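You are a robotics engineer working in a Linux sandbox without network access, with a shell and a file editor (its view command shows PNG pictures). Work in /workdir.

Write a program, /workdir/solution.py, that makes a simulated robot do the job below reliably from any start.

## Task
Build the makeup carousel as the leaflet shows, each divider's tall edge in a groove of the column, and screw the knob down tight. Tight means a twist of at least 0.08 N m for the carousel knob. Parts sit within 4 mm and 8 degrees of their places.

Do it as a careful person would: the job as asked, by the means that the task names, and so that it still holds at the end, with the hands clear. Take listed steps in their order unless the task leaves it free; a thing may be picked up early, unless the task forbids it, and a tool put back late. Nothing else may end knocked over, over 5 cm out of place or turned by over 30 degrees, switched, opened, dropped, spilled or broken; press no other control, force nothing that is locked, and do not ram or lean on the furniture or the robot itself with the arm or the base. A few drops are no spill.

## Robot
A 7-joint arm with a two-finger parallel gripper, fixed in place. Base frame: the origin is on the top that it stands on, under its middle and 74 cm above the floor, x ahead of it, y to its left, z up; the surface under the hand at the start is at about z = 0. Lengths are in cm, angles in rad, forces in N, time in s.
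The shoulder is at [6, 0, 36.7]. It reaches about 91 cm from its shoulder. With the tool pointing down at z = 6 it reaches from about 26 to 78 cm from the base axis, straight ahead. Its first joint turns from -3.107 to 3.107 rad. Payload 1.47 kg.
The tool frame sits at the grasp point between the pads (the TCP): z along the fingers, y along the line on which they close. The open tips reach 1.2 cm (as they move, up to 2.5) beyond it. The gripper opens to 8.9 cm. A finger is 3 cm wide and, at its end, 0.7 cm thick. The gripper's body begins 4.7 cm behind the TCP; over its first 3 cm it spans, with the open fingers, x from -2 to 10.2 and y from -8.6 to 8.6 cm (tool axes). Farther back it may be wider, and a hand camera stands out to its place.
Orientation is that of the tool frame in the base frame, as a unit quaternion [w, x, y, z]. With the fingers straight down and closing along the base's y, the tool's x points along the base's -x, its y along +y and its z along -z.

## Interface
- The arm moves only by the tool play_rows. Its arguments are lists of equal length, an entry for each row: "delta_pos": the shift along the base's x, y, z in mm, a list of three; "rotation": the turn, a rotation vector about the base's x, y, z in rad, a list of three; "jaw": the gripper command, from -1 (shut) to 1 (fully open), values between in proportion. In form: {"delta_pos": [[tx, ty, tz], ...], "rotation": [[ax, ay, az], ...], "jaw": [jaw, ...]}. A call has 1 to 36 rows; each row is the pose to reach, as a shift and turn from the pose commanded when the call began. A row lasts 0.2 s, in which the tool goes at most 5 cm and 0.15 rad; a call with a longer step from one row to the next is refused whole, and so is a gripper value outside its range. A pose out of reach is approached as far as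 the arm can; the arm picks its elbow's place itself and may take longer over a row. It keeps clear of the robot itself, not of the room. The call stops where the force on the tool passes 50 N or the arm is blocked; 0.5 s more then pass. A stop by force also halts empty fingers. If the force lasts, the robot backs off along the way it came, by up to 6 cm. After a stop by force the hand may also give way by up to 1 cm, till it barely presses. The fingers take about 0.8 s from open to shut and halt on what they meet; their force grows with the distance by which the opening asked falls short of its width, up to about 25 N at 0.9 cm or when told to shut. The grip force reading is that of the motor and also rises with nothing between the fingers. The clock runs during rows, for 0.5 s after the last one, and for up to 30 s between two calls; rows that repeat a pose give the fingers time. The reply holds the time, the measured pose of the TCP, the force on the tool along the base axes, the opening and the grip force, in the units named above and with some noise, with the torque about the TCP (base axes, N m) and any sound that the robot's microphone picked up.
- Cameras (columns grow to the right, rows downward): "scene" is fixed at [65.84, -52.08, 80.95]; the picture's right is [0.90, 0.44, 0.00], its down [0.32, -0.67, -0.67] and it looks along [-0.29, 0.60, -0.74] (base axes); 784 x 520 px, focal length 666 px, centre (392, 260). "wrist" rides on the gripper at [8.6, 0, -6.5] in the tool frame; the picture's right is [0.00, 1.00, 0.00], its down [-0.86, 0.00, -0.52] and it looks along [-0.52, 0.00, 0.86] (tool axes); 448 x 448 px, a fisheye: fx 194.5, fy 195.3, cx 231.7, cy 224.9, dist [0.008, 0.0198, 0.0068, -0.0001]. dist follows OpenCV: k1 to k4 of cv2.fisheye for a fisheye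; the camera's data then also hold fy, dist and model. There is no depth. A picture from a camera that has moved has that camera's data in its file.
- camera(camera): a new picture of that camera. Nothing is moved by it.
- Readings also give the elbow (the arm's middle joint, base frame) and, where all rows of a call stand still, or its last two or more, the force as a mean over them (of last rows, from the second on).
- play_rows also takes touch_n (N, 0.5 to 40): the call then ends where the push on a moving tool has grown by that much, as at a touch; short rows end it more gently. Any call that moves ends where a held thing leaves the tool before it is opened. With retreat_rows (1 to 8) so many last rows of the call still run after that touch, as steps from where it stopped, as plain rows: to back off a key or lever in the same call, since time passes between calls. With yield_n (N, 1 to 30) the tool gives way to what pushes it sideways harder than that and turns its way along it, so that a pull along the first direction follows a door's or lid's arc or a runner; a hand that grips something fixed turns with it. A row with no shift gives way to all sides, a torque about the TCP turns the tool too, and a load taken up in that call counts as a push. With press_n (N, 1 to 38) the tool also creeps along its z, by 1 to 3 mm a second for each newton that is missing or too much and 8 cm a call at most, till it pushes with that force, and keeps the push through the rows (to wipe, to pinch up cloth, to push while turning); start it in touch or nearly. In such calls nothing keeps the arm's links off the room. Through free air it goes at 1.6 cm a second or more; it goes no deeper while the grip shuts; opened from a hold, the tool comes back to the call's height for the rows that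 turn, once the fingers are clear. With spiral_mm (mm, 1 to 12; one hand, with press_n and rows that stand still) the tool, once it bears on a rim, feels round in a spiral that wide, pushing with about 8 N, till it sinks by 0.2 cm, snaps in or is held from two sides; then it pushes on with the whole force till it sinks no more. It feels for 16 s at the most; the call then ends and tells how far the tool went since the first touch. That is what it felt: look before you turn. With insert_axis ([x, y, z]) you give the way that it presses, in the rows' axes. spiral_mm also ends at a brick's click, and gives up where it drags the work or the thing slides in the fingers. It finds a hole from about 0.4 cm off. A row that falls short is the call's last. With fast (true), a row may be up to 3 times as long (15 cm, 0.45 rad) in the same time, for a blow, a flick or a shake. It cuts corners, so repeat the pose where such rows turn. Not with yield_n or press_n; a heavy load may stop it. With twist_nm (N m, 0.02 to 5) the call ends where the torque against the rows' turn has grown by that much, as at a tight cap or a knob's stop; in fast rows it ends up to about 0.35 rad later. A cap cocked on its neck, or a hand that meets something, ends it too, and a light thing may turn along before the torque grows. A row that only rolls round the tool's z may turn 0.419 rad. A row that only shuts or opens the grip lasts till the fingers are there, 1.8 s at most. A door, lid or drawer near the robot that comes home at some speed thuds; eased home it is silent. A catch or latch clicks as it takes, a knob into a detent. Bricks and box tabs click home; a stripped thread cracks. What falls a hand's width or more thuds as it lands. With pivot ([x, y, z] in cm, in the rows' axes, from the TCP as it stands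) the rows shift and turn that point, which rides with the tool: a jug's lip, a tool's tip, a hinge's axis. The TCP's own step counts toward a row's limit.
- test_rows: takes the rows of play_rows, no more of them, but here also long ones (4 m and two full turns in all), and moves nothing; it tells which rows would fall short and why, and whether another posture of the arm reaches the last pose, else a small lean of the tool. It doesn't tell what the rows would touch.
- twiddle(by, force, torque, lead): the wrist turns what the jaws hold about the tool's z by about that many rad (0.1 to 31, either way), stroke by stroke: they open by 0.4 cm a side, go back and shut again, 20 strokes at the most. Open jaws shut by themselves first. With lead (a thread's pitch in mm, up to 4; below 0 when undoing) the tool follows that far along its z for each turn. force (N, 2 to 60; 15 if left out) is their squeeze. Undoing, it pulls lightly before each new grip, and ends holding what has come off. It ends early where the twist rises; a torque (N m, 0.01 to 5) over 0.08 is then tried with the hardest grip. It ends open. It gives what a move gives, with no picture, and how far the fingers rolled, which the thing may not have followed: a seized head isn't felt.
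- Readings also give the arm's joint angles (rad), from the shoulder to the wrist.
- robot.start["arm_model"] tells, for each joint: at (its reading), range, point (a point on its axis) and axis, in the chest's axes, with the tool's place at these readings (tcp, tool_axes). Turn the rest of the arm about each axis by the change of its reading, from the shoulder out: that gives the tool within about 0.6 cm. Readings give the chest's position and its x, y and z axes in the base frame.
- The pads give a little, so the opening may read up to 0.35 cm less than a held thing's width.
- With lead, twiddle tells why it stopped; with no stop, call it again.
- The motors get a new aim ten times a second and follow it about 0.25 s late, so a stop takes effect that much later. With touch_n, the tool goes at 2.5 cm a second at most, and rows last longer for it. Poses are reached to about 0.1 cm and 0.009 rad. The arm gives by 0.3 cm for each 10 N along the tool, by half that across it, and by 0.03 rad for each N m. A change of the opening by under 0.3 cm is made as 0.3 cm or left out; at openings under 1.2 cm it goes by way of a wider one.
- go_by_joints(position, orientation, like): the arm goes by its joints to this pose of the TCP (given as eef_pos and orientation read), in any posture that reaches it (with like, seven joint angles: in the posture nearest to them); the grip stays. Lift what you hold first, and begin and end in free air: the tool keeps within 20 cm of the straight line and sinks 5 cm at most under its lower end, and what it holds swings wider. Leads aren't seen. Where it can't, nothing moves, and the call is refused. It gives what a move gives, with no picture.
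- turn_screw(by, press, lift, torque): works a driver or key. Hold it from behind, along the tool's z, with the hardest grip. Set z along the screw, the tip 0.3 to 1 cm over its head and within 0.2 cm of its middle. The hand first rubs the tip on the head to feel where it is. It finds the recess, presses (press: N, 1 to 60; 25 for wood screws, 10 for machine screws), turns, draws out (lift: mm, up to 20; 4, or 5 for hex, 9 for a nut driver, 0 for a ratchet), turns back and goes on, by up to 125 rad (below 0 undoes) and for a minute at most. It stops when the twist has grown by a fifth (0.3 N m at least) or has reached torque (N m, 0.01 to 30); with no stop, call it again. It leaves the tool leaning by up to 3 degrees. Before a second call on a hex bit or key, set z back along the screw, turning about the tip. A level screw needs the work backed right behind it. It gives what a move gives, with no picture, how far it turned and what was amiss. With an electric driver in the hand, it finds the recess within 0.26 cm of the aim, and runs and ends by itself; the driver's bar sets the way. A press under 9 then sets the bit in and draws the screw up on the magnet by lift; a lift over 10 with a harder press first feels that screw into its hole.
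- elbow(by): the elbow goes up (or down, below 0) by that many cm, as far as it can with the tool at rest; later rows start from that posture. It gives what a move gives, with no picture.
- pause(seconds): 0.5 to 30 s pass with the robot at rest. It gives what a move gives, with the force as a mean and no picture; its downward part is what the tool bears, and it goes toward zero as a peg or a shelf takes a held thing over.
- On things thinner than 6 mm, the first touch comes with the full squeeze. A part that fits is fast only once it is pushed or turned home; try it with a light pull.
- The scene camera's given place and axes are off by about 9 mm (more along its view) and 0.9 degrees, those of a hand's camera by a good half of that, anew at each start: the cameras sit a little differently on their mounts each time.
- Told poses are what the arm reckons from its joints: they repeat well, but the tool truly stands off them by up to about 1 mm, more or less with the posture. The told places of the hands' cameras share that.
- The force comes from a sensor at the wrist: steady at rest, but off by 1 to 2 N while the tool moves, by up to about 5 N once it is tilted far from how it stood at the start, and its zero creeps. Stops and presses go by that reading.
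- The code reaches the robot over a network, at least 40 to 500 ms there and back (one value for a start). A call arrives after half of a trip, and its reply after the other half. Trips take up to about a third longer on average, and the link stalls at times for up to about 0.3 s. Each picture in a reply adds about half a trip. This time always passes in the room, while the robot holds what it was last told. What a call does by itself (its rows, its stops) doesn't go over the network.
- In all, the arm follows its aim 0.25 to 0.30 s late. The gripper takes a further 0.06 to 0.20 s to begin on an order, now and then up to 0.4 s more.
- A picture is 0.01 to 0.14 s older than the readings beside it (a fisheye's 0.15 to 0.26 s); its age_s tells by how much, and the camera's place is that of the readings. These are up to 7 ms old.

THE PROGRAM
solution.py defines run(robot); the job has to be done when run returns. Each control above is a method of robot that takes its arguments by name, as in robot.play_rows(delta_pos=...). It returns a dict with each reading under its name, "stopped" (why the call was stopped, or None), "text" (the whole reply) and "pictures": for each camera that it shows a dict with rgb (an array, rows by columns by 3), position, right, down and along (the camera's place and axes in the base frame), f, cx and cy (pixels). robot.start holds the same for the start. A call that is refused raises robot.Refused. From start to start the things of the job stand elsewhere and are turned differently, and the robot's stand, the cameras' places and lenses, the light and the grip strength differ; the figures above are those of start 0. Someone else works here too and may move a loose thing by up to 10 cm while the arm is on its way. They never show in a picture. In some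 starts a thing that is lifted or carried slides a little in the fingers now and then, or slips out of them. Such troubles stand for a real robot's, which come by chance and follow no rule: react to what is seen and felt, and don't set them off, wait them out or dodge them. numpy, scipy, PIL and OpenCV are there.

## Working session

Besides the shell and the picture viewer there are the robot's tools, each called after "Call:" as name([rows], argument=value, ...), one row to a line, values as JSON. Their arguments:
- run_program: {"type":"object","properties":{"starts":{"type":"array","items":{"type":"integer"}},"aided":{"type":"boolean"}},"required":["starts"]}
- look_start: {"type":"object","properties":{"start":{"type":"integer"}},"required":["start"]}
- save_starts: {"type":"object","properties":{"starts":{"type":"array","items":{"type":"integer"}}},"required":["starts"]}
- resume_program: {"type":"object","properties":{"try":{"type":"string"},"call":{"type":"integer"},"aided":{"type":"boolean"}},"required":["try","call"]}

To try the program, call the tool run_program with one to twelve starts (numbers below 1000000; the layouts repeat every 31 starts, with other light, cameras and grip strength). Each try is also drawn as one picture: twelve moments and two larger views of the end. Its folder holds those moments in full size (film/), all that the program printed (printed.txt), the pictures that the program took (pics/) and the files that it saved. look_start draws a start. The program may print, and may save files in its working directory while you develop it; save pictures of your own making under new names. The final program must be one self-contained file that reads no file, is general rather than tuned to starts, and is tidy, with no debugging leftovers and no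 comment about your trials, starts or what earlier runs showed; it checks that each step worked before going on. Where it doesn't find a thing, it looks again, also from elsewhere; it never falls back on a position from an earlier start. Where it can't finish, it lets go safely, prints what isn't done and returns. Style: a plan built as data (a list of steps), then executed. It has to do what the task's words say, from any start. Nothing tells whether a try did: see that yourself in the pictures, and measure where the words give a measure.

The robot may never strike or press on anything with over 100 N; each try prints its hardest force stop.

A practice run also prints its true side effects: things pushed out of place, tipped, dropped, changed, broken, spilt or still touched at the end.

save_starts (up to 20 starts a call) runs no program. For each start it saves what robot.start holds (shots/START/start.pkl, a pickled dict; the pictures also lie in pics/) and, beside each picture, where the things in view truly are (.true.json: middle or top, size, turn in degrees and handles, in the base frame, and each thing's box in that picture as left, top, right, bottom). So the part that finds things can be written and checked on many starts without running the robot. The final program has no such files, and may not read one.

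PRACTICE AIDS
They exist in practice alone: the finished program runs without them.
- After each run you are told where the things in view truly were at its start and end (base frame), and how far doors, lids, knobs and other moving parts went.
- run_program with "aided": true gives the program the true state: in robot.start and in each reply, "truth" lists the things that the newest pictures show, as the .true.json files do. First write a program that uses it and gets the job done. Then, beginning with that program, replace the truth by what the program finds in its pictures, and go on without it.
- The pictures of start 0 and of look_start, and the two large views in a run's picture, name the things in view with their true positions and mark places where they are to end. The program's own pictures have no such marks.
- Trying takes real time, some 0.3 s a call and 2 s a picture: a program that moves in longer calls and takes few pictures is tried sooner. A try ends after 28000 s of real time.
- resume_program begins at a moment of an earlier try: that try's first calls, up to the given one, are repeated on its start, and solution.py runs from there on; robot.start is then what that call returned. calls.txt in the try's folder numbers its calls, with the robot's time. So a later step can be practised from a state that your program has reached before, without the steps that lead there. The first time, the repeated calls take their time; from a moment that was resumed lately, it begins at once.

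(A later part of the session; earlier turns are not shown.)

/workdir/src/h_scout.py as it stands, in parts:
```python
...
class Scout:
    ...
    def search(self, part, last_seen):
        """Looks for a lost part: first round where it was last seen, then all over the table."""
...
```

```bash
cd /workdir && for s in 517 503 511 524 501; do echo "== $s"; grep -n "SPOIL" runs/051_start$s/notes.txt | cut -c1-100; L=$(grep -n "SPOIL" runs/051_start$s/notes.txt | sed -n 4p | cut -d: -f1); tail -n +$L runs/051_start$s/notes.txt | grep -v "TRUE-EST" | cut -c1-170 | head -70; done; grep -n "def see_carousel" -A26 src/j_*
```

```text
== 517
27:[78 t147 p18] SPOIL [ 52.7 -17.3   0. ] [ 56.9 -12.5   0. ]
90:[211 t415 p39] SPOIL [ 52.7 -17.4   0. ] [ 59.5 -15.1   0. ]
153:[321 t610 p55] SPOIL [ 52.5 -17.4   0. ] [ 57.8 -10.2   0. ]
173:[362 t688 p64] SPOIL [ 52.6 -17.4   0. ] [ 56.5 -10.4   0. ]
189:[397 t748 p71] SPOIL [ 52.6 -17.4   0. ] [ 57.5 -19.6   0. ]
221:[467 t1041 p82] SPOIL [ 52.6 -17.4   0. ] [ 57.2 -21.3   0. ]
[362 t688 p64] SPOIL [ 52.6 -17.4   0. ] [ 56.5 -10.4   0. ]
[365 t693 p65] carousel small dish [ 0.12 -0.07 -0.07] 0.64 0.09
[374 t715 p68] carousel small dish [array([ 52.4, -17.3,  12.2])]
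[378 t725 p69] carousel small dish [ 0.21 -0.15 -0.02] 1.0 0.9
[378 t725 p69]    tip [-0.    0.03  0.  ] 1.0
[378 t725 p69]    pictured [ 0.12 -0.02  0.17] 0.98 [-0.  0. -0.]
[378 t725 p69] held knob [-0.01 -0.    3.66] [0. 0. 0.]
[381 t728 p70]    pictured [ 0.02 -0.04  0.24] 0.96 [ 0. -0.  0.]
[381 t728 p70] held knob [-0.01 -0.    3.66] [0. 0. 0.]
[386 t735 p70] entry [0. 0. 0.] 14.01
[388 t737 p70] caught [True, True]
[390 t741 p70] seat 14.01 [-0.7  1.3  6.4]
[397 t748 p71] confirm knob [ 0.   0.  -0.2] 0.0 0.85
[397 t748 p71] STEP screw the knob down tight
[397 t748 p71] SPOIL [ 52.6 -17.4   0. ] [ 57.5 -19.6   0. ]
[400 t751 p72] carousel small dish [-0.41  0.16 -0.06] 0.58 0.28
[400 t751 p72]    tip [0.17 0.13 0.  ] 0.74
[404 t758 p72]    << twiddle fingers rolled: 0.0 | strokes: 0 | stopped: the jaws are shut, and hold nothing
[405 t760 p72]    << twiddle fingers rolled: 0.0 | strokes: 0 | stopped: the jaws are shut, and hold nothing
[406 t762 p72]    << twiddle fingers rolled: 0.0 | strokes: 0 | stopped: the jaws are shut, and hold nothing
[407 t764 p72]    << twiddle fingers rolled: 0.0 | strokes: 0 | stopped: the jaws are shut, and hold nothing
[413 t771 p73] confirm knob [0. 0. 0.] 0.0 -0.0
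[413 t771 p73] TROUBLE the knob is not tight
[415 t773 p73] STEP screw the knob down tight
[418 t776 p74] carousel small dish [ 0.34 -0.13  0.01] 0.67 0.26
[418 t776 p74]    tip [-0.09  0.03  0.  ] 0.82
[422 t783 p74]    << twiddle fingers rolled: 0.0 | strokes: 0 | stopped: the jaws are shut, and hold nothing
[423 t785 p74]    << twiddle fingers rolled: 0.0 | strokes: 0 | stopped: the jaws are shut, and hold nothing
[424 t787 p74]    << twiddle fingers rolled: 0.0 | strokes: 0 | stopped: the jaws are shut, and hold nothing
[425 t789 p74]    << twiddle fingers rolled: 0.0 | strokes: 0 | stopped: the jaws are shut, and hold nothing
[426 t791 p74]    << twiddle fingers rolled: 0.0 | strokes: 0 | stopped: the jaws are shut, and hold nothing
[432 t798 p75] confirm knob [0. 0. 0.] 0.0 0.0
[432 t798 p75] TROUBLE the knob is not tight
[437 t802 p76] carousel small dish [-0.51  0.2  -0.09] 0.48 0.29
[446 t824 p79] carousel small dish [array([ 52.6, -17.5,  12.2])]
[449 t832 p80] carousel small dish [ 0.01  0.14 -0.03] 0.99 0.83
[449 t832 p80]    tip [ 0.03 -0.15  0.  ] 0.78
[449 t832 p80] STEP screw the knob down tight
[452 t834 p81] carousel small dish [-0.01  0.01 -0.04] 1.0 0.83
[452 t834 p81]    tip [ 0.01 -0.1   0.  ] 0.79
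[456 t880 p81]    << twiddle fingers rolled: -3.997 | strokes: 6
[457 t944 p81]    << twiddle fingers rolled: 19.897 | strokes: 7
[458 t1004 p81]    << twiddle fingers rolled: 15.708 | strokes: 6
[459 t1029 p81]    << twiddle fingers rolled: 1.92 | strokes: 3 | stopped: the twist at the wrist rose to the torque asked for
[463 t1035 p81] straighten 20.6
[467 t1041 p82] confirm knob [ 0.    0.   -0.04] 0.0 0.86
[467 t1041 p82] SPOIL [ 52.6 -17.4   0. ] [ 57.2 -21.3   0. ]
[467 t1041 p82] STEP take the hand clear
[470 t1047 p83] back 0.0
[470 t1047 p83] TROUBLE the knob is not to be seen on the carousel
[472 t1049 p83] STEP take the hand clear
[475 t1051 p84] back 0.0
[475 t1051 p84] TROUBLE the knob is not to be seen on the carousel
[480 t1055 p85] carousel small dish [ 0.61 -0.67 -0.07] 0.65 0.18
[489 t1077 p88] carousel small dish [array([ 52.5, -17.5,  12.2])]
[492 t1085 p89] carousel small dish [0.03 0.14 0.06] 1.0 0.83
[492 t1085 p89]    tip [-0.06 -0.25  0.  ] 0.82
[492 t1085 p89] STEP take the hand clear
[495 t1088 p90] back 0.73880726
== 503
28:[81 t182 p18] SPOIL [ 31.3 -19.5   0. ] [ 31.6 -13.2   0. ]
72:[168 t368 p32] SPOIL [ 31.2 -19.5   0. ] [ 27.6 -16.1   0. ]
116:[261 t557 p46] SPOIL [ 31.3 -19.5   0. ] [ 24.1 -15.7   0. ]
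139:[324 t686 p58] SPOIL [ 31.2 -19.5   0. ] [ 38.  -22.1   0. ]
156:[360 t759 p65] SPOIL [ 31.2 -19.5   0. ] [ 32.7 -26.9   0. ]
186:[417 t1021 p78] SPOIL [ 31.2 -19.5   0. ] [ 28.9 -24.9   0. ]
[324 t686 p58] SPOIL [ 31.2 -19.5   0. ] [ 38.  -22.1   0. ]
[327 t693 p59] carousel small dish [0.06 0.18 0.27] 0.7 0.11
[336 t718 p62] carousel small dish [array([ 31.1, -19.6,  12.2]), array([ 7.4, -0.5, 12.2])]
[337 t726 p62] straighten 1.1
[341 t733 p63] carousel small dish [0.1  0.06 0.11] 1.0 0.94
[341 t733 p63]    tip [0.08 0.   0.  ] 1.0
[341 t733 p63]    pictured [ 0.03 -0.05  0.06] 1.0 [-0.  0.  0.]
[341 t733 p63] held knob [ 0.02 -0.    3.6 ] [0. 0. 0.]
[344 t736 p64]    pictured [-0.01 -0.04  0.1 ] 1.0 [-0. -0. -0.]
[344 t736 p64] held knob [ 0.02 -0.    3.6 ] [0. 0. 0.]
[349 t744 p64] entry [0. 0. 0.] 13.99
[351 t746 p64] caught [True, True]
[353 t751 p64] seat 13.99 [ 0.3 -1.1  3.9]
[360 t759 p65] confirm knob [ 0.    0.   -0.16] 0.0 0.88
[360 t759 p65] STEP screw the knob down tight
[360 t759 p65] SPOIL [ 31.2 -19.5   0. ] [ 32.7 -26.9   0. ]
[363 t763 p66] carousel small dish [-0.06  1.41  0.25] 0.67 0.27
[363 t763 p66]    tip [0.   0.06 0.  ] 0.68
[364 t766 p66] straighten 3.2
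[368 t771 p67] carousel small dish [ 0.03  0.52 -0.26] 0.68 0.31
[368 t771 p67]    tip [ 0.   -0.28  0.  ] 0.82
[371 t774 p68] carousel small dish [-0.21  0.95 -0.21] 0.75 0.36
[371 t774 p68]    tip [ 0.1  -0.12  0.  ] 0.62
[371 t774 p68] TROUBLE the carousel does not look as it should
[373 t776 p68] STEP screw the knob down tight
[376 t779 p69] carousel small dish [-0.36  1.26 -0.19] 0.63 0.37
[376 t779 p69]    tip [0.01 0.2  0.  ] 0.52
[379 t781 p70] carousel small dish [-0.51  0.7  -0.3 ] 0.71 0.42
[379 t781 p70]    tip [-0.12  0.07  0.  ] 0.82
[382 t784 p71] carousel small dish [0.02 0.71 0.03] 0.68 0.49
[382 t784 p71]    tip [-0.05 -0.14  0.  ] 0.83
[382 t784 p71] TROUBLE the carousel does not look as it should
[387 t788 p72] carousel small dish [0.2  0.03 0.06] 0.65 0.47
[387 t788 p72]    tip [-0.02  0.21  0.  ] 0.81
[387 t788 p72] STEP screw the knob down tight
[390 t791 p73] carousel small dish [ 0.04  0.17 -0.28] 0.47 0.5
[399 t815 p76] carousel small dish [array([ 7.3, -0.5, 12.2]), array([ 31.2, -19.6,  12.2])]
[400 t823 p76] straighten 2.3
[404 t829 p77] carousel small dish [0.05 0.09 0.11] 1.0 0.84
[404 t829 p77]    tip [-0.11 -0.17  0.  ] 0.7
[408 t866 p77]    << twiddle fingers rolled: -3.997 | strokes: 4
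[409 t929 p77]    << twiddle fingers rolled: 19.199 | strokes: 7
[410 t990 p77]    << twiddle fingers rolled: 15.882 | strokes: 6
[411 t1014 p77]    << twiddle fingers rolled: 2.217 | strokes: 3 | stopped: the twist at the wrist rose to the torque asked for
[417 t1021 p78] confirm knob [0.   0.   0.07] 0.0 0.86
[417 t1021 p78] SPOIL [ 31.2 -19.5   0. ] [ 28.9 -24.9   0. ]
[417 t1021 p78] STEP take the hand clear
[418 t1028 p78] straighten 3.4
[422 t1034 p79] back 0.0
[422 t1034 p79] TROUBLE the knob is not to be seen on the carousel
[424 t1036 p79] STEP take the hand clear
[425 t1040 p79] straighten 4.4
[429 t1046 p80] back 0.0
[429 t1046 p80] TROUBLE the knob is not to be seen on the carousel
[432 t1051 p80] straighten 3.5
[436 t1058 p81] carousel small dish [-0.02  0.13  0.33] 0.65 0.27
[436 t1058 p81]    tip [-0.06 -0.28  0.  ] 0.65
[436 t1058 p81] STEP take the hand clear
[437 t1062 p81] straighten 4.5
[441 t1069 p82] back 0.0
[441 t1069 p82] TROUBLE the knob is not to be seen on the carousel
[443 t1071 p82] STEP take the hand clear
[444 t1074 p82] straighten 4.4
[448 t1080 p83] back 0.0
[448 t1080 p83] TROUBLE the knob is not to be seen on the carousel
[451 t1086 p83] straighten 3.3
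[455 t1092 p84] carousel small dish [-0.03  0.22 -0.02] 0.67 0.28
[455 t1092 p84]    tip [-0.19 -0.36  0.  ] 0.72
[455 t1092 p84] STEP take the hand clear
[456 t1096 p84] straighten 4.5
== 511
27:[80 t163 p18] SPOIL [50.5  4.3  0. ] [56.5  1.9  0. ]
72:[175 t332 p32] SPOIL [50.6  4.4  0. ] [52.  -2.9  0. ]
122:[262 t506 p47] SPOIL [50.5  4.4  0. ] [57.5  2.7  0. ]
155:[340 t662 p64] SPOIL [50.5  4.3  0. ] [46.2 11.4  0. ]
171:[375 t726 p71] SPOIL [50.6  4.3  0. ] [54.1  1.   0. ]
192:[424 t968 p80] SPOIL [50.5  4.3  0. ] [58.   3.3  0. ]
[340 t662 p64] SPOIL [50.5  4.3  0. ] [46.2 11.4  0. ]
[343 t669 p65] carousel small dish [-0.42  0.59  0.11] 0.0 0.07
[352 t692 p68] carousel small dish [array([50.6,  4.3, 12.2])]
[356 t702 p69] carousel small dish [-0.06  0.03 -0.01] 1.0 0.92
[356 t702 p69]    tip [0.03 0.   0.  ] 0.97
[356 t702 p69]    pictured [-0.06 -0.04  0.97] 0.89 [-0.  0. -0.]
[356 t702 p69] held knob [-0.03 -0.04  4.65] [-0.06 -0.04  0.97]
[359 t706 p70]    pictured [-0.14  0.05  0.15] 0.98 [ 0. -0. -0.]
[359 t706 p70] held knob [-0.03 -0.04  4.65] [0. 0. 0.]
[364 t713 p70] entry [0. 0. 0.] 13.76
[366 t715 p70] caught [True, True]
[368 t719 p70] seat 13.76 [-1.3  0.3  6.4]
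[375 t726 p71] confirm knob [ 0.    0.   -0.02] 0.0 0.84
[375 t726 p71] STEP screw the knob down tight
[375 t726 p71] SPOIL [50.6  4.3  0. ] [54.1  1.   0. ]
[378 t729 p72] carousel small dish [-0.57  0.83  0.11] 0.6 0.29
[378 t729 p72]    tip [0. 0. 0.] 0.0
[381 t731 p73] carousel small dish [-0.09  0.19  0.12] 0.64 0.28
[381 t731 p73]    tip [-0.11  0.06  0.  ] 0.85
[385 t739 p73]    << twiddle fingers rolled: 0.0 | strokes: 0 | stopped: the jaws are shut, and hold nothing
[386 t741 p73]    << twiddle fingers rolled: 0.0 | strokes: 0 | stopped: the jaws are shut, and hold nothing
[387 t743 p73]    << twiddle fingers rolled: 0.0 | strokes: 0 | stopped: the jaws are shut, and hold nothing
[388 t745 p73]    << twiddle fingers rolled: 0.0 | strokes: 0 | stopped: the jaws are shut, and hold nothing
[394 t752 p74] confirm knob [0.   0.   0.47] 0.0 -0.13
[394 t752 p74] TROUBLE the knob is not tight
[396 t754 p74] STEP screw the knob down tight
[399 t757 p75] carousel small dish [ 0.24 -0.25  0.08] 0.52 0.25
[408 t779 p78] carousel small dish [array([50.5,  4.3, 12.2])]
[411 t788 p79] carousel small dish [-0.01  0.02  0.02] 1.0 0.82
[411 t788 p79]    tip [0. 0. 0.] 0.0
[415 t802 p79]    << twiddle fingers rolled: -3.491 | strokes: 2 | stopped: it has come off its thread and is still held
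[416 t865 p79]    << twiddle fingers rolled: 20.001 | strokes: 7
[417 t927 p79]    << twiddle fingers rolled: 17.628 | strokes: 7
[418 t962 p79]    << twiddle fingers rolled: 5.411 | strokes: 4 | stopped: the twist at the wrist rose to the torque asked for
[424 t968 p80] confirm knob [ 0.   0.  -0.2] 0.0 0.85
[424 t968 p80] SPOIL [50.5  4.3  0. ] [58.   3.3  0. ]
[424 t968 p80] STEP take the hand clear
[427 t974 p81] back 0.0
[427 t974 p81] TROUBLE the knob is not to be seen on the carousel
[429 t976 p81] STEP take the hand clear
[432 t978 p82] back 0.0
[432 t978 p82] TROUBLE the knob is not to be seen on the carousel
[437 t982 p83] carousel small dish [ 0.41  0.41 -0.15] 0.64 -0.05
[446 t1005 p86] carousel small dish [array([50.5,  4.3, 12.2])]
[449 t1013 p87] carousel small dish [0.02 0.   0.02] 0.99 0.81
[449 t1013 p87]    tip [0. 0. 0.] 0.0
[449 t1013 p87] STEP take the hand clear
[452 t1016 p88] back 0.7626052
== 524
27:[79 t160 p18] SPOIL [27.7 53.3  0. ] [21.3 55.   0. ]
68:[164 t317 p32] SPOIL [27.6 53.3  0. ] [20.4 48.8  0. ]
112:[256 t490 p46] SPOIL [27.5 53.3  0. ] [33.1 53.   0. ]
132:[296 t569 p55] SPOIL [27.6 53.3  0. ] [31.6 57.9  0. ]
148:[335 t636 p62] SPOIL [27.6 53.3  0. ] [28.6 46.5  0. ]
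159:[365 t833 p69] SPOIL [27.6 53.2  0. ] [31.6 54.2  0. ]
[296 t569 p55] SPOIL [27.6 53.3  0. ] [31.6 57.9  0. ]
[299 t575 p56] carousel small dish [0.16 0.13 0.14] 0.65 0.17
[308 t598 p59] carousel small dish [array([27.5, 53.1, 12.2])]
[312 t607 p60] carousel small dish [0.07 0.17 0.11] 1.0 0.93
[312 t607 p60]    tip [-0.02 -0.04  0.  ] 1.0
[312 t607 p60]    pictured [ 0.04 -0.02 -0.19] 0.89 [-0.  0.  0.]
[312 t607 p60] held knob [ 0.05 -0.    3.64] [0. 0. 0.]
[315 t610 p61]    pictured [-0.01  0.01 -0.1 ] 0.95 [-0.  0.  0.]
[315 t610 p61] held knob [ 0.05 -0.    3.64] [0. 0. 0.]
[324 t622 p61] entry [0. 0. 0.] 13.8
[326 t625 p61] caught [True, True]
[328 t629 p61] seat 13.8 [ 0.  -0.7  4.5]
[335 t636 p62] confirm knob [0.   0.   0.01] 0.0 0.84
[335 t636 p62] STEP screw the knob down tight
[335 t636 p62] SPOIL [27.6 53.3  0. ] [28.6 46.5  0. ]
[338 t640 p63] carousel small dish [-0.65  0.57 -0.22] 0.56 0.2
[338 t640 p63]    tip [-0.18 -0.02  0.  ] 0.63
[341 t642 p64] carousel small dish [-0.46  0.05 -0.35] 0.56 0.2
[350 t664 p67] carousel small dish [array([27.7, 53.1, 12.2])]
[353 t673 p68] carousel small dish [-0.1   0.11  0.12] 1.0 0.84
[353 t673 p68]    tip [0. 0. 0.] 0.0
[357 t740 p68]    << twiddle fingers rolled: 18.85 | strokes: 7
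[358 t802 p68]    << twiddle fingers rolled: 15.708 | strokes: 6
[359 t826 p68]    << twiddle fingers rolled: 2.321 | strokes: 3 | stopped: the twist at the wrist rose to the torque asked for
[365 t833 p69] confirm knob [ 0.  0. -0.] 0.0 0.84
[365 t833 p69] SPOIL [27.6 53.2  0. ] [31.6 54.2  0. ]
[365 t833 p69] STEP take the hand clear
[368 t841 p70] back 0.0
[368 t841 p70] TROUBLE the knob is not to be seen on the carousel
[370 t843 p70] STEP take the hand clear
[373 t845 p71] back 0.0
[373 t845 p71] TROUBLE the knob is not to be seen on the carousel
[378 t849 p72] carousel small dish [-0.07 -0.02  0.02] 0.65 0.25
[378 t849 p72]    tip [-0.05 -0.02  0.  ] 0.85
[378 t849 p72] STEP take the hand clear
[381 t852 p73] back 0.0
[381 t852 p73] TROUBLE the knob is not to be seen on the carousel
[383 t854 p73] STEP take the hand clear
[386 t856 p74] back 0.0
[386 t856 p74] TROUBLE the knob is not to be seen on the carousel
[391 t860 p75] carousel small dish [ 0.14 -0.05  0.13] 0.5 0.24
[400 t882 p78] carousel small dish [array([27.5, 53.3, 12.2])]
[403 t891 p79] carousel small dish [ 0.09 -0.04  0.11] 1.0 0.84
[403 t891 p79]    tip [0. 0. 0.] 0.0
[403 t891 p79] STEP take the hand clear
[406 t894 p80] back 0.79160273
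== 501
27:[84 t167 p18] SPOIL [ 33.7 -32.6   0. ] [ 34.3 -27.1   0. ]
67:[173 t334 p32] SPOIL [ 33.7 -32.6   0. ] [ 38.2 -29.4   0. ]
111:[255 t504 p46] SPOIL [ 33.8 -32.5   0. ] [ 36.4 -25.5   0. ]
131:[297 t590 p55] SPOIL [ 33.7 -32.5   0. ] [ 38.5 -38.3   0. ]
147:[330 t654 p62] SPOIL [ 33.7 -32.5   0. ] [ 32.3 -39.1   0. ]
156:[357 t857 p68] SPOIL [ 33.7 -32.5   0. ] [ 39.4 -35.1   0. ]
[297 t590 p55] SPOIL [ 33.7 -32.5   0. ] [ 38.5 -38.3   0. ]
[300 t596 p56] carousel small dish [-0.06 -0.18  0.11] 0.62 0.08
[309 t620 p59] carousel small dish [array([ 33.6, -32.5,  12.2])]
[312 t629 p60] carousel small dish [ 0.05 -0.03  0.05] 0.97 0.88
[312 t629 p60]    tip [ 0.01 -0.    0.  ] 0.93
[312 t629 p60]    pictured [ 0.12 -0.01 -0.05] 0.98 [0. 0. 0.]
[312 t629 p60] held knob [0.01 0.   3.68] [0. 0. 0.]
[315 t632 p61]    pictured [0.03 0.02 0.03] 1.0 [0. 0. 0.]
[315 t632 p61] held knob [0.01 0.   3.68] [0. 0. 0.]
[319 t639 p61] entry [0. 0. 0.] 13.84
[321 t642 p61] caught [True, True]
[323 t646 p61] seat 13.84 [-1.   0.7  5.5]
[330 t654 p62] confirm knob [ 0.    0.   -0.23] 0.0 0.88
[330 t654 p62] STEP screw the knob down tight
[330 t654 p62] SPOIL [ 33.7 -32.5   0. ] [ 32.3 -39.1   0. ]
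[333 t657 p63] carousel small dish [-0.21  0.72  0.04] 0.53 0.26
[342 t680 p66] carousel small dish [array([ 33.6, -32.5,  12.2])]
[345 t688 p67] carousel small dish [ 0.03 -0.01  0.05] 1.0 0.8
[345 t688 p67]    tip [0. 0. 0.] 0.0
[349 t758 p67]    << twiddle fingers rolled: 19.199 | strokes: 7
[350 t818 p67]    << twiddle fingers rolled: 15.708 | strokes: 6
[351 t850 p67]    << twiddle fingers rolled: 2.286 | strokes: 4 | stopped: the twist at the wrist rose to the torque asked for
[357 t857 p68] confirm knob [0. 0. 0.] 0.0 0.88
[357 t857 p68] SPOIL [ 33.7 -32.5   0. ] [ 39.4 -35.1   0. ]
[357 t857 p68] STEP take the hand clear
[360 t865 p69] back 0.0
[360 t865 p69] TROUBLE the knob is not to be seen on the carousel
[362 t867 p69] STEP take the hand clear
[365 t869 p70] back 0.0
[365 t869 p70] TROUBLE the knob is not to be seen on the carousel
[370 t874 p71] carousel small dish [-0.72 -0.02  0.02] 0.88 0.23
[370 t874 p71]    tip [ 0.16 -0.09  0.  ] 0.79
[373 t876 p72] carousel small dish [-1.39  0.92  0.04] 0.69 0.24
[373 t876 p72]    tip [ 0.04 -0.02  0.  ] 0.84
[376 t878 p73] carousel small dish [-0.39  0.44 -0.75] 0.63 0.24
[380 t894 p74] straighten 13.8
[387 t906 p76] carousel small dish [array([ 33.6, -32.5,  12.2])]
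[387 t906 p76] TROUBLE the carousel does not look as it should
[389 t909 p76] STEP take the hand clear
[392 t916 p77] back 0.80541354
22:    def see_carousel(self, view):
23-        """Updates the carousel's place from the disc that looks widest from above; tells whether it is there."""
24-        room = self.room
25-        disc = max((thing for thing in room.carousel() if thing.part.radius > 5),
26-                   key=lambda thing: thing.part.radius / (view.camera.p[2] - thing.corners[:, 2].max()))
27-        view = view.without([view.tool(self.held.corners)] if self.held else [])
28-        pose = fit_outline([view], disc.part, disc.pose)
29-        pose, share = fit_rim(view, disc.part, pose, FLOATING[:3] if room.built else SLIDING)
30-        note("carousel", disc.part.name, np.round(pose.p - disc.pose.p, 2), round(share, 2), round(likeness([view], disc.part, pose), 2))  #dev
31-        if share < 0.55 or likeness([view], disc.part, pose) < 0.2 or abs(pose.p[2] - disc.pose.p[2]) > 0.7:
32-            return False
33-        room.foot = Pose(pose.p * [1, 1, 0])
34-        tip, share = fit_rim(view, ROD_TIP, room.foot)  #dev
35-        note("   tip", np.round(tip.p - room.foot.p, 2), round(share, 2))  #dev
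36-        if self.built(COLUMN) and not self.built(SMALL_DISH):
37-            column = self.built(COLUMN)[0]
38-            pose, share = fit_column(view, room.foot @ column.pose)
39-            note("   column", np.round(pose.p - room.foot.p, 2), round(np.degrees(wrap(pose.yaw - column.pose.yaw)), 1), round(share, 2))  #dev
40-            if share < 0.6:
41-                return False
42-            room.foot = Pose(pose.p * [1, 1, 0])
43-            spin = Pose.upright(0, 0, 0, pose.yaw - column.pose.yaw)
44-            for thing in room.built:
45-                thing.pose = spin @ thing.pose
46-        return True
47-
48-    def find_carousel(self):
```

```bash
cd /workdir && cat > t52.py <<'E'
import glob,re,collections,numpy as np
D=collections.defaultdict(list)
for f in sorted(glob.glob('runs/04[1-9]_*/notes.txt')+glob.glob('runs/05*/notes.txt')):
    L=open(f).read().split('\n'); step=''
    for i,l in enumerate(L):
        if 'STEP' in l: step=l.split('STEP ')[1]
        m=re.search(r'\] carousel (foot|large dish|small dish) \[([-\d. e]+)\] ([-\d.]+) ([-\d.]+)$',l)
        if m:
            d=np.array(m[2].split(),float)
            D[m[1]].append((float(m[4]),float(m[3]),d.round(2).tolist(),f.split('/')[1],l.split(']')[0][1:],step[:28]))
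for k,v in D.items():
    ok=[x for x in v if not x[3].startswith('051')]
    print('==',k,len(v),'likeness pct',np.percentile([x[0] for x in ok],[0,1,5,25,50,100]).round(2),'share',np.percentile([x[1] for x in ok],[0,1,5,25,50]).round(2))
    for x in sorted(v):
        if (x[0]<.6 or x[1]<.85) and not (k=='small dish' and x[3].startswith('051') and x[0]<.3): print('  ',x)
E
python t52.py | cut -c1-150 | head -150
```

```text
== foot 63 likeness pct [0.92 0.93 0.93 0.95 0.96 0.98] share [0.81 0.84 0.88 0.92 0.94]
   (0.94, 0.81, [-0.01, 0.0, 0.0], '049_start442', '54 t119 p14', 'put the large dish over the ')
== large dish 507 likeness pct [0.44 0.5  0.57 0.68 0.79 0.99] share [0.62 0.99 1.   1.   1.  ]
   (0.02, 0.67, [-1.21, 0.28, -0.88], '051_start511', '299 t585 p56', 'put the small dish over the ')
   (0.11, 0.56, [0.25, -0.36, 0.58], '051_start503', '265 t569 p47', 'put the small dish over the ')
   (0.12, 0.58, [0.29, 0.59, 0.39], '051_start501', '259 t514 p47', 'put the small dish over the ')
   (0.13, 0.58, [0.73, -0.12, -0.12], '051_start503', '172 t378 p33', 'put the second divider in a ')
   (0.14, 0.54, [0.9, 0.19, -0.14], '051_start524', '168 t328 p33', 'put the second divider in a ')
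   (0.16, 0.53, [-0.3, 0.4, 0.52], '051_start524', '82 t168 p19', 'put the column over the rod')
   (0.17, 0.59, [0.5, 0.04, 0.47], '051_start501', '176 t341 p33', 'put the second divider in a ')
   (0.17, 0.75, [-0.44, -0.4, -0.81], '051_start508', '278 t549 p47', 'put the small dish over the ')
   (0.18, 0.63, [0.59, 1.07, 0.33], '051_start508', '187 t376 p33', 'put the second divider in a ')
   (0.19, 0.62, [-1.02, 0.5, 0.57], '051_start511', '83 t170 p19', 'put the column over the rod')
   (0.19, 0.75, [0.16, -0.38, -0.52], '051_start517', '324 t618 p56', 'put the small dish over the ')
   (0.22, 0.62, [0.05, -0.28, -0.33], '051_start517', '215 t427 p40', 'put the second divider in a ')
   (0.25, 0.53, [-1.19, -0.44, -0.27], '051_start524', '259 t498 p47', 'put the small dish over the ')
   (0.29, 0.5, [0.19, 1.85, -1.28], '051_start511', '178 t338 p33', 'put the second divider in a ')
   (0.36, 0.54, [-0.73, -1.87, -0.23], '051_start501', '87 t174 p19', 'put the column over the rod')
   (0.39, 0.38, [-0.35, 1.44, -0.67], '051_start508', '104 t201 p19', 'put the column over the rod')
   (0.44, 1.0, [-0.02, 0.15, 0.04], '049_start448', '244 t515 p40', 'put the small dish over the ')
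   (0.44, 1.0, [0.03, 0.13, -0.07], '051_start508', '241 t480 p43', 'put the third divider in a g')
   (0.47, 1.0, [-0.1, 0.09, 0.06], '041_start138', '218 t462 p39', 'put the small dish over the ')
   (0.47, 1.0, [-0.07, 0.11, 0.11], '049_start461', '184 t379 p35', 'put the third divider in a g')
   (0.48, 1.0, [0.09, 0.04, -0.01], '051_start508', '237 t476 p42', 'put the third divider in a g')
   (0.5, 0.6, [-0.07, -5.21, -0.73], '051_start503', '87 t200 p19', 'put the column over the rod')
   (0.5, 1.0, [-0.05, 0.0, -0.07], '045_start326', '326 t747 p58', 'put the small dish over the ')
   (0.5, 1.0, [0.0, -0.05, 0.1], '045_start152', '268 t513 p48', 'put the small dish over the ')
   (0.51, 1.0, [-0.09, 0.01, 0.18], '049_start461', '180 t374 p34', 'put the third divider in a g')
   (0.51, 1.0, [-0.03, 0.15, 0.1], '049_start461', '214 t441 p39', 'put the small dish over the ')
   (0.51, 1.0, [0.13, 0.01, 0.15], '051_start524', '272 t530 p51', 'put the small dish over the ')
   (0.53, 1.0, [-0.08, 0.08, 0.04], '043_start148', '253 t564 p43', 'put the small dish over the ')
   (0.53, 1.0, [-0.07, -0.0, -0.04], '045_start326', '296 t678 p54', 'put the third divider in a g')
   (0.53, 1.0, [-0.01, 0.05, 0.0], '043_start152', '282 t559 p56', 'put the small dish over the ')
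   (0.53, 1.0, [0.03, 0.07, 0.01], '049_start459', '217 t423 p39', 'put the small dish over the ')
   (0.54, 1.0, [-0.14, 0.04, 0.04], '041_start125', '197 t407 p35', 'put the third divider in a g')
   (0.54, 1.0, [-0.07, 0.1, 0.0], '049_start448', '202 t427 p35', 'put the third divider in a g')
   (0.54, 1.0, [-0.02, 0.15, 0.06], '049_start448', '209 t440 p36', 'put the third divider in a g')
   (0.54, 1.0, [0.12, -0.04, -0.03], '043_start149', '230 t441 p39', 'put the small dish over the ')
   (0.55, 1.0, [-0.1, 0.13, 0.03], '043_start148', '219 t490 p39', 'put the third divider in a g')
   (0.55, 1.0, [0.05, -0.11, 0.05], '043_start152', '268 t531 p53', 'put the small dish over the ')
   (0.55, 1.0, [0.06, 0.0, -0.07], '051_start508', '292 t585 p51', 'put the small dish over the ')
   (0.55, 1.0, [0.12, 0.03, 0.12], '051_start503', '289 t631 p54', 'put the small dish over the ')
   (0.56, 1.0, [-0.09, -0.12, -0.01], '045_start326', '292 t673 p53', 'put the third divider in a g')
   (0.56, 1.0, [-0.06, 0.06, -0.04], '045_start309', '271 t615 p42', 'put the small dish over the ')
   (0.56, 1.0, [0.06, -0.06, 0.09], '045_start230', '231 t437 p39', 'put the small dish over the ')
   (0.56, 1.0, [0.07, -0.12, 0.0], '049_start407', '295 t662 p48', 'put the small dish over the ')
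   (0.57, 1.0, [-0.11, 0.03, 0.07], '043_start148', '215 t485 p38', 'put the third divider in a g')
   (0.57, 1.0, [-0.1, 0.11, 0.0], '043_start154', '287 t633 p49', 'put the small dish over the ')
   (0.57, 1.0, [-0.06, -0.01, 0.12], '043_start151', '214 t433 p42', 'put the third divider in a g')
   (0.57, 1.0, [-0.02, -0.03, 0.1], '049_start442', '225 t451 p39', 'put the small dish over the ')
   (0.57, 1.0, [-0.02, -0.0, 0.08], '045_start207', '257 t566 p48', 'put the small dish over the ')
   (0.57, 1.0, [-0.01, 0.15, 0.06], '043_start151', '218 t437 p43', 'put the third divider in a g')
   (0.57, 1.0, [0.0, 0.0, -0.08], '043_start153', '236 t452 p41', 'put the small dish over the ')
   (0.57, 1.0, [0.05, 0.04, -0.11], '043_start140', '256 t526 p47', 'put the small dish over the ')
   (0.57, 1.0, [0.07, 0.05, 0.04], '041_start133', '220 t452 p39', 'put the small dish over the ')
   (0.57, 1.0, [0.1, 0.17, 0.08], '051_start517', '337 t650 p60', 'put the small dish over the ')
   (0.57, 1.0, [0.12, -0.08, 0.05], '043_start137', '265 t581 p47', 'put the small dish over the ')
   (0.58, 1.0, [-0.14, 0.0, 0.09], '041_start125', '193 t403 p34', 'put the third divider in a g')
   (0.58, 1.0, [-0.12, 0.09, 0.03], '049_start464', '254 t573 p41', 'put the small dish over the ')
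   (0.58, 1.0, [-0.11, -0.1, 0.0], '049_start439', '223 t421 p39', 'put the small dish over the ')
   (0.58, 1.0, [-0.01, -0.04, -0.05], '041_start139', '258 t516 p47', 'put the small dish over the ')
   (0.58, 1.0, [-0.01, 0.03, 0.08], '049_start448', '198 t422 p34', 'put the third divider in a g')
   (0.58, 1.0, [0.01, -0.01, 0.04], '043_start142', '209 t395 p39', 'put the small dish over the ')
   (0.58, 1.0, [0.01, 0.12, 0.06], '043_start151', '246 t497 p47', 'put the small dish over the ')
   (0.58, 1.0, [0.04, 0.01, 0.03], '051_start501', '272 t548 p51', 'put the small dish over the ')
   (0.59, 1.0, [-0.09, -0.08, -0.0], '045_start313', '246 t491 p41', 'put the small dish over the ')
   (0.59, 1.0, [-0.08, 0.04, -0.02], '049_start409', '232 t466 p40', 'put the small dish over the ')
   (0.59, 1.0, [-0.04, -0.02, 0.05], '041_start129', '226 t440 p39', 'put the small dish over the ')
   (0.59, 1.0, [0.02, 0.09, -0.04], '041_start124', '287 t549 p48', 'put the small dish over the ')
   (0.59, 1.0, [0.07, 0.09, -0.04], '041_start124', '250 t480 p44', 'put the third divider in a g')
   (0.76, 0.62, [-0.21, 0.44, -1.24], '045_start230', '300 t693 p49', 'take the hand clear')
== small dish 222 likeness pct [0.32 0.33 0.34 0.39 0.8  0.98] share [0.43 0.55 0.58 0.63 0.99]
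   (0.31, 0.68, [0.03, 0.52, -0.26], '051_start503', '368 t771 p67', 'screw the knob down tight')
   (0.32, 0.58, [0.75, -0.04, -0.41], '041_start125', '290 t728 p49', 'take the hand clear')
   (0.32, 0.6, [0.18, -0.07, 0.62], '041_start125', '310 t766 p55', 'take the hand clear')
   (0.33, 0.57, [0.18, 0.06, 0.23], '041_start131', '333 t796 p58', 'take the hand clear')
   (0.33, 0.59, [0.19, -0.05, 0.54], '041_start130', '400 t909 p79', 'take the hand clear')
   (0.33, 0.59, [0.34, -0.11, -0.1], '041_start133', '319 t795 p58', 'take the hand clear')
   (0.33, 0.66, [0.72, -0.31, -0.07], '041_start131', '328 t787 p57', 'take the hand clear')
   (0.34, 0.56, [0.49, 0.28, 0.54], '041_start135', '281 t686 p49', 'take the hand clear')
   (0.34, 0.58, [0.52, -0.07, 0.54], '041_start139', '369 t860 p65', 'take the hand clear')
   (0.34, 0.6, [0.1, -0.16, 0.43], '041_start139', '372 t863 p66', 'take the hand clear')
   (0.34, 0.61, [0.14, -0.45, 0.65], '041_start129', '309 t728 p53', 'take the hand clear')
   (0.34, 0.62, [0.47, -0.07, 0.65], '041_start124', '470 t1134 p73', 'take the hand clear')
   (0.35, 0.62, [0.13, -0.04, 0.64], '041_start136', '489 t1222 p85', 'take the hand clear')
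   (0.35, 0.63, [0.12, -0.03, 0.66], '041_start135', '284 t688 p50', 'take the hand clear')
   (0.36, 0.54, [0.56, -0.13, 0.45], '041_start127', '555 t1280 p121', 'take the hand clear')
   (0.36, 0.6, [0.48, -0.22, 0.57], '041_start128', '306 t696 p49', 'take the hand clear')
   (0.36, 0.6, [0.49, -0.11, 0.64], '041_start136', '486 t1220 p84', 'take the hand clear')
   (0.36, 0.6, [0.52, -0.06, 0.54], '041_start133', '314 t791 p57', 'take the hand clear')
   (0.36, 0.61, [0.55, -0.04, 0.64], '041_start125', '305 t762 p54', 'take the hand clear')
   (0.36, 0.65, [0.54, -0.15, 0.52], '041_start127', '427 t992 p81', 'take the hand clear')
   (0.36, 0.75, [-0.21, 0.95, -0.21], '051_start503', '371 t774 p68', 'screw the knob down tight')
   (0.37, 0.61, [-0.0, -0.49, 0.74], '041_start129', '295 t694 p49', 'take the hand clear')
   (0.37, 0.62, [0.5, -0.19, 0.65], '041_start127', '371 t864 p63', 'take the hand clear')
   (0.37, 0.62, [0.5, -0.13, 0.68], '041_start127', '523 t1212 p111', 'take the hand clear')
   (0.37, 0.63, [-0.36, 1.26, -0.19], '051_start503', '376 t779 p69', 'screw the knob down tight')
   (0.37, 0.63, [0.54, 0.08, 0.7], '041_start130', '385 t878 p74', 'take the hand clear')
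   (0.37, 0.65, [0.36, -0.12, 0.64], '041_start138', '284 t720 p49', 'take the hand clear')
   (0.37, 0.66, [0.53, -0.08, 0.72], '041_start127', '444 t1025 p86', 'take the hand clear')
   (0.37, 0.68, [0.13, -0.11, 0.71], '041_start127', '651 t1500 p151', 'take the hand clear')
   (0.37, 0.69, [0.36, -0.2, 0.74], '041_start130', '344 t785 p61', 'take the hand clear')
   (0.38, 0.59, [0.51, -0.05, 0.59], '041_start127', '646 t1496 p150', 'take the hand clear')
   (0.38, 0.6, [0.48, -0.11, 0.72], '041_start127', '497 t1151 p103', 'take the hand clear')
   (0.38, 0.61, [0.37, 0.21, 0.88], '041_start130', '330 t755 p57', 'take the hand clear')
   (0.38, 0.62, [0.09, -0.05, 0.79], '041_start128', '309 t698 p50', 'take the hand clear')
   (0.38, 0.62, [0.1, -0.13, 0.78], '041_start127', '374 t866 p64', 'take the hand clear')
   (0.38, 0.62, [0.46, -0.18, 0.68], '041_start127', '663 t1530 p155', 'take the hand clear')
   (0.38, 0.63, [0.49, -0.22, 0.79], '041_start133', '290 t729 p49', 'take the hand clear')
   (0.38, 0.67, [0.47, -0.12, 0.85], '041_start133', '302 t760 p53', 'take the hand clear')
   (0.39, 0.55, [0.45, -0.08, 0.79], '041_start127', '605 t1401 p137', 'take the hand clear')
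   (0.39, 0.59, [0.48, -0.08, 0.82], '041_start127', '415 t962 p77', 'take the hand clear')
   (0.39, 0.59, [0.49, -0.06, 0.79], '041_start127', '456 t1055 p90', 'take the hand clear')
   (0.39, 0.6, [0.42, 0.31, 0.77], '041_start130', '318 t726 p53', 'take the hand clear')
   (0.39, 0.61, [0.38, 0.35, 0.59], '041_start130', '397 t907 p78', 'take the hand clear')
   (0.39, 0.63, [0.45, -0.06, 0.8], '041_start127', '357 t833 p59', 'take the hand clear')
   (0.39, 0.65, [0.47, -0.15, 0.72], '041_start127', '622 t1436 p142', 'take the hand clear')
   (0.39, 0.66, [0.09, 0.05, 0.85], '041_start127', '526 t1214 p112', 'take the hand clear')
   (0.39, 0.69, [0.43, 0.0, 0.69], '041_start128', '335 t758 p58', 'take the hand clear')
   (0.4, 0.56, [0.46, -0.14, 0.82], '041_start127', '403 t932 p73', 'take the hand clear')
   (0.4, 0.58, [0.48, 0.02, 0.73], '041_start127', '543 t1250 p117', 'take the hand clear')
   (0.4, 0.62, [0.45, -0.1, 0.79], '041_start127', '511 t1182 p107', 'take the hand clear')
   (0.4, 0.62, [0.45, -0.05, 0.84], '041_start127', '593 t1371 p133', 'take the hand clear')
   (0.4, 0.63, [0.11, 0.02, 0.91], '041_start127', '432 t995 p82', 'take the hand clear')
   (0.4, 0.63, [0.36, 0.14, 0.9], '041_start130', '356 t815 p65', 'take the hand clear')
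   (0.4, 0.64, [0.42, -0.13, 0.79], '041_start127', '473 t1091 p95', 'take the hand clear')
   (0.4, 0.64, [0.47, -0.07, 0.77], '041_start127', '581 t1341 p129', 'take the hand clear')
   (0.4, 0.65, [0.38, -0.18, 0.73], '041_start128', '321 t727 p54', 'take the hand clear')
   (0.4, 0.66, [0.46, -0.08, 0.82], '041_start127', '386 t896 p68', 'take the hand clear')
   (0.4, 0.67, [0.48, 0.1, 0.9], '041_start136', '472 t1183 p80', 'take the hand clear')
   (0.41, 0.43, [0.14, -0.46, -0.14], '041_start125', '293 t731 p50', 'take the hand clear')
   (0.41, 0.57, [0.48, -0.06, 0.79], '041_start127', '567 t1309 p125', 'take the hand clear')
   (0.41, 0.64, [0.44, 0.16, 0.95], '041_start130', '306 t696 p49', 'take the hand clear')
   (0.41, 0.65, [0.47, -0.08, 0.82], '041_start127', '634 t1466 p146', 'take the hand clear')
   (0.41, 0.65, [0.48, -0.03, 0.8], '041_start127', '345 t803 p55', 'take the hand clear')
   (0.41, 0.67, [0.34, 0.25, 0.99], '041_start130', '368 t844 p69', 'take the hand clear')
   (0.42, 0.59, [0.49, -0.02, 0.82], '041_start127', '485 t1121 p99', 'take the hand clear')
   (0.42, 0.71, [-0.51, 0.7, -0.3], '051_start503', '379 t781 p70', 'screw the knob down tight')
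   (0.43, 0.6, [0.4, 0.08, 0.82], '041_start127', '331 t768 p51', 'take the hand clear')
   (0.47, 0.65, [0.2, 0.03, 0.06], '051_start503', '387 t788 p72', 'screw the knob down tight')
   (0.49, 0.68, [0.02, 0.71, 0.03], '051_start503', '382 t784 p71', 'screw the knob down tight')
   (0.5, 0.47, [0.04, 0.17, -0.28], '051_start503', '390 t791 p73', 'screw the knob down tight')
```

```bash
cd /workdir && cat >> t52.py <<'E'
print('#####')
for k,v in D.items():
    g=[x for x in v if not x[3].startswith('051') and 'clear' not in x[5]]
    print(k,len(g),'likeness',np.percentile([x[0] for x in g],[0,1,5,50]).round(2),'share',np.percentile([x[1] for x in g],[0,1,5,50]).round(2))
    for x in sorted(g,key=lambda x:x[1])[:5]: print('   ',x)
    print('  wrong ones, top shares', sorted([(x[1],x[0]) for x in v if x[3].startswith('051') and x[1]<.95])[-8:])
E
python t52.py | sed -n '/#####/,$p' | cut -c1-170
```

```text
#####
foot 57 likeness [0.92 0.93 0.93 0.96] share [0.81 0.84 0.88 0.94]
    (0.94, 0.81, [-0.01, 0.0, 0.0], '049_start442', '54 t119 p14', 'put the large dish over the ')
    (0.94, 0.86, [0.0, 0.02, 0.0], '043_start153', '52 t109 p14', 'put the large dish over the ')
    (0.97, 0.86, [0.01, -0.02, 0.0], '049_start459', '53 t109 p14', 'put the large dish over the ')
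    (0.98, 0.88, [-0.01, 0.02, 0.0], '041_start131', '86 t189 p22', 'put the large dish over the ')
    (0.97, 0.89, [-0.01, -0.01, 0.0], '041_start124', '82 t175 p22', 'put the large dish over the ')
  wrong ones, top shares [(0.89, 0.96), (0.91, 0.98), (0.94, 0.97)]
large dish 401 likeness [0.44 0.5  0.56 0.77] share [0.99 0.99 1.   1.  ]
    (0.63, 0.99, [0.03, -0.12, 0.01], '041_start127', '232 t457 p37', 'put the third divider in a g')
    (0.66, 0.99, [-0.02, 0.01, 0.12], '041_start133', '189 t388 p34', 'put the third divider in a g')
    (0.6, 0.99, [0.07, -0.01, -0.02], '041_start136', '398 t904 p70', 'put the small dish over the ')
    (0.78, 0.99, [-0.01, 0.04, 0.08], '041_start138', '124 t257 p25', 'put the first divider in a g')
    (0.97, 0.99, [-0.02, 0.05, 0.09], '043_start137', '80 t180 p19', 'put the column over the rod')
  wrong ones, top shares [(0.59, 0.17), (0.6, 0.5), (0.62, 0.19), (0.62, 0.22), (0.63, 0.18), (0.67, 0.02), (0.75, 0.17), (0.75, 0.19)]
small dish 97 likeness [0.6  0.63 0.77 0.85] share [0.97 0.97 0.98 1.  ]
    (0.89, 0.97, [-0.01, -0.01, -0.1], '041_start124', '428 t919 p68', 'set the knob on the rod')
    (0.92, 0.97, [0.09, -0.04, -0.03], '041_start127', '293 t567 p46', 'set the knob on the rod')
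    (0.89, 0.97, [-0.0, -0.03, 0.04], '043_start148', '290 t634 p48', 'set the knob on the rod')
    (0.9, 0.97, [-0.0, -0.0, -0.09], '045_start309', '308 t685 p47', 'set the knob on the rod')
    (0.86, 0.97, [0.05, 0.0, -0.01], '049_start407', '327 t732 p53', 'set the knob on the rod')
  wrong ones, top shares [(0.68, 0.31), (0.68, 0.49), (0.69, 0.24), (0.7, 0.11), (0.71, 0.42), (0.75, 0.36), (0.82, 0.17), (0.88, 0.23)]
```

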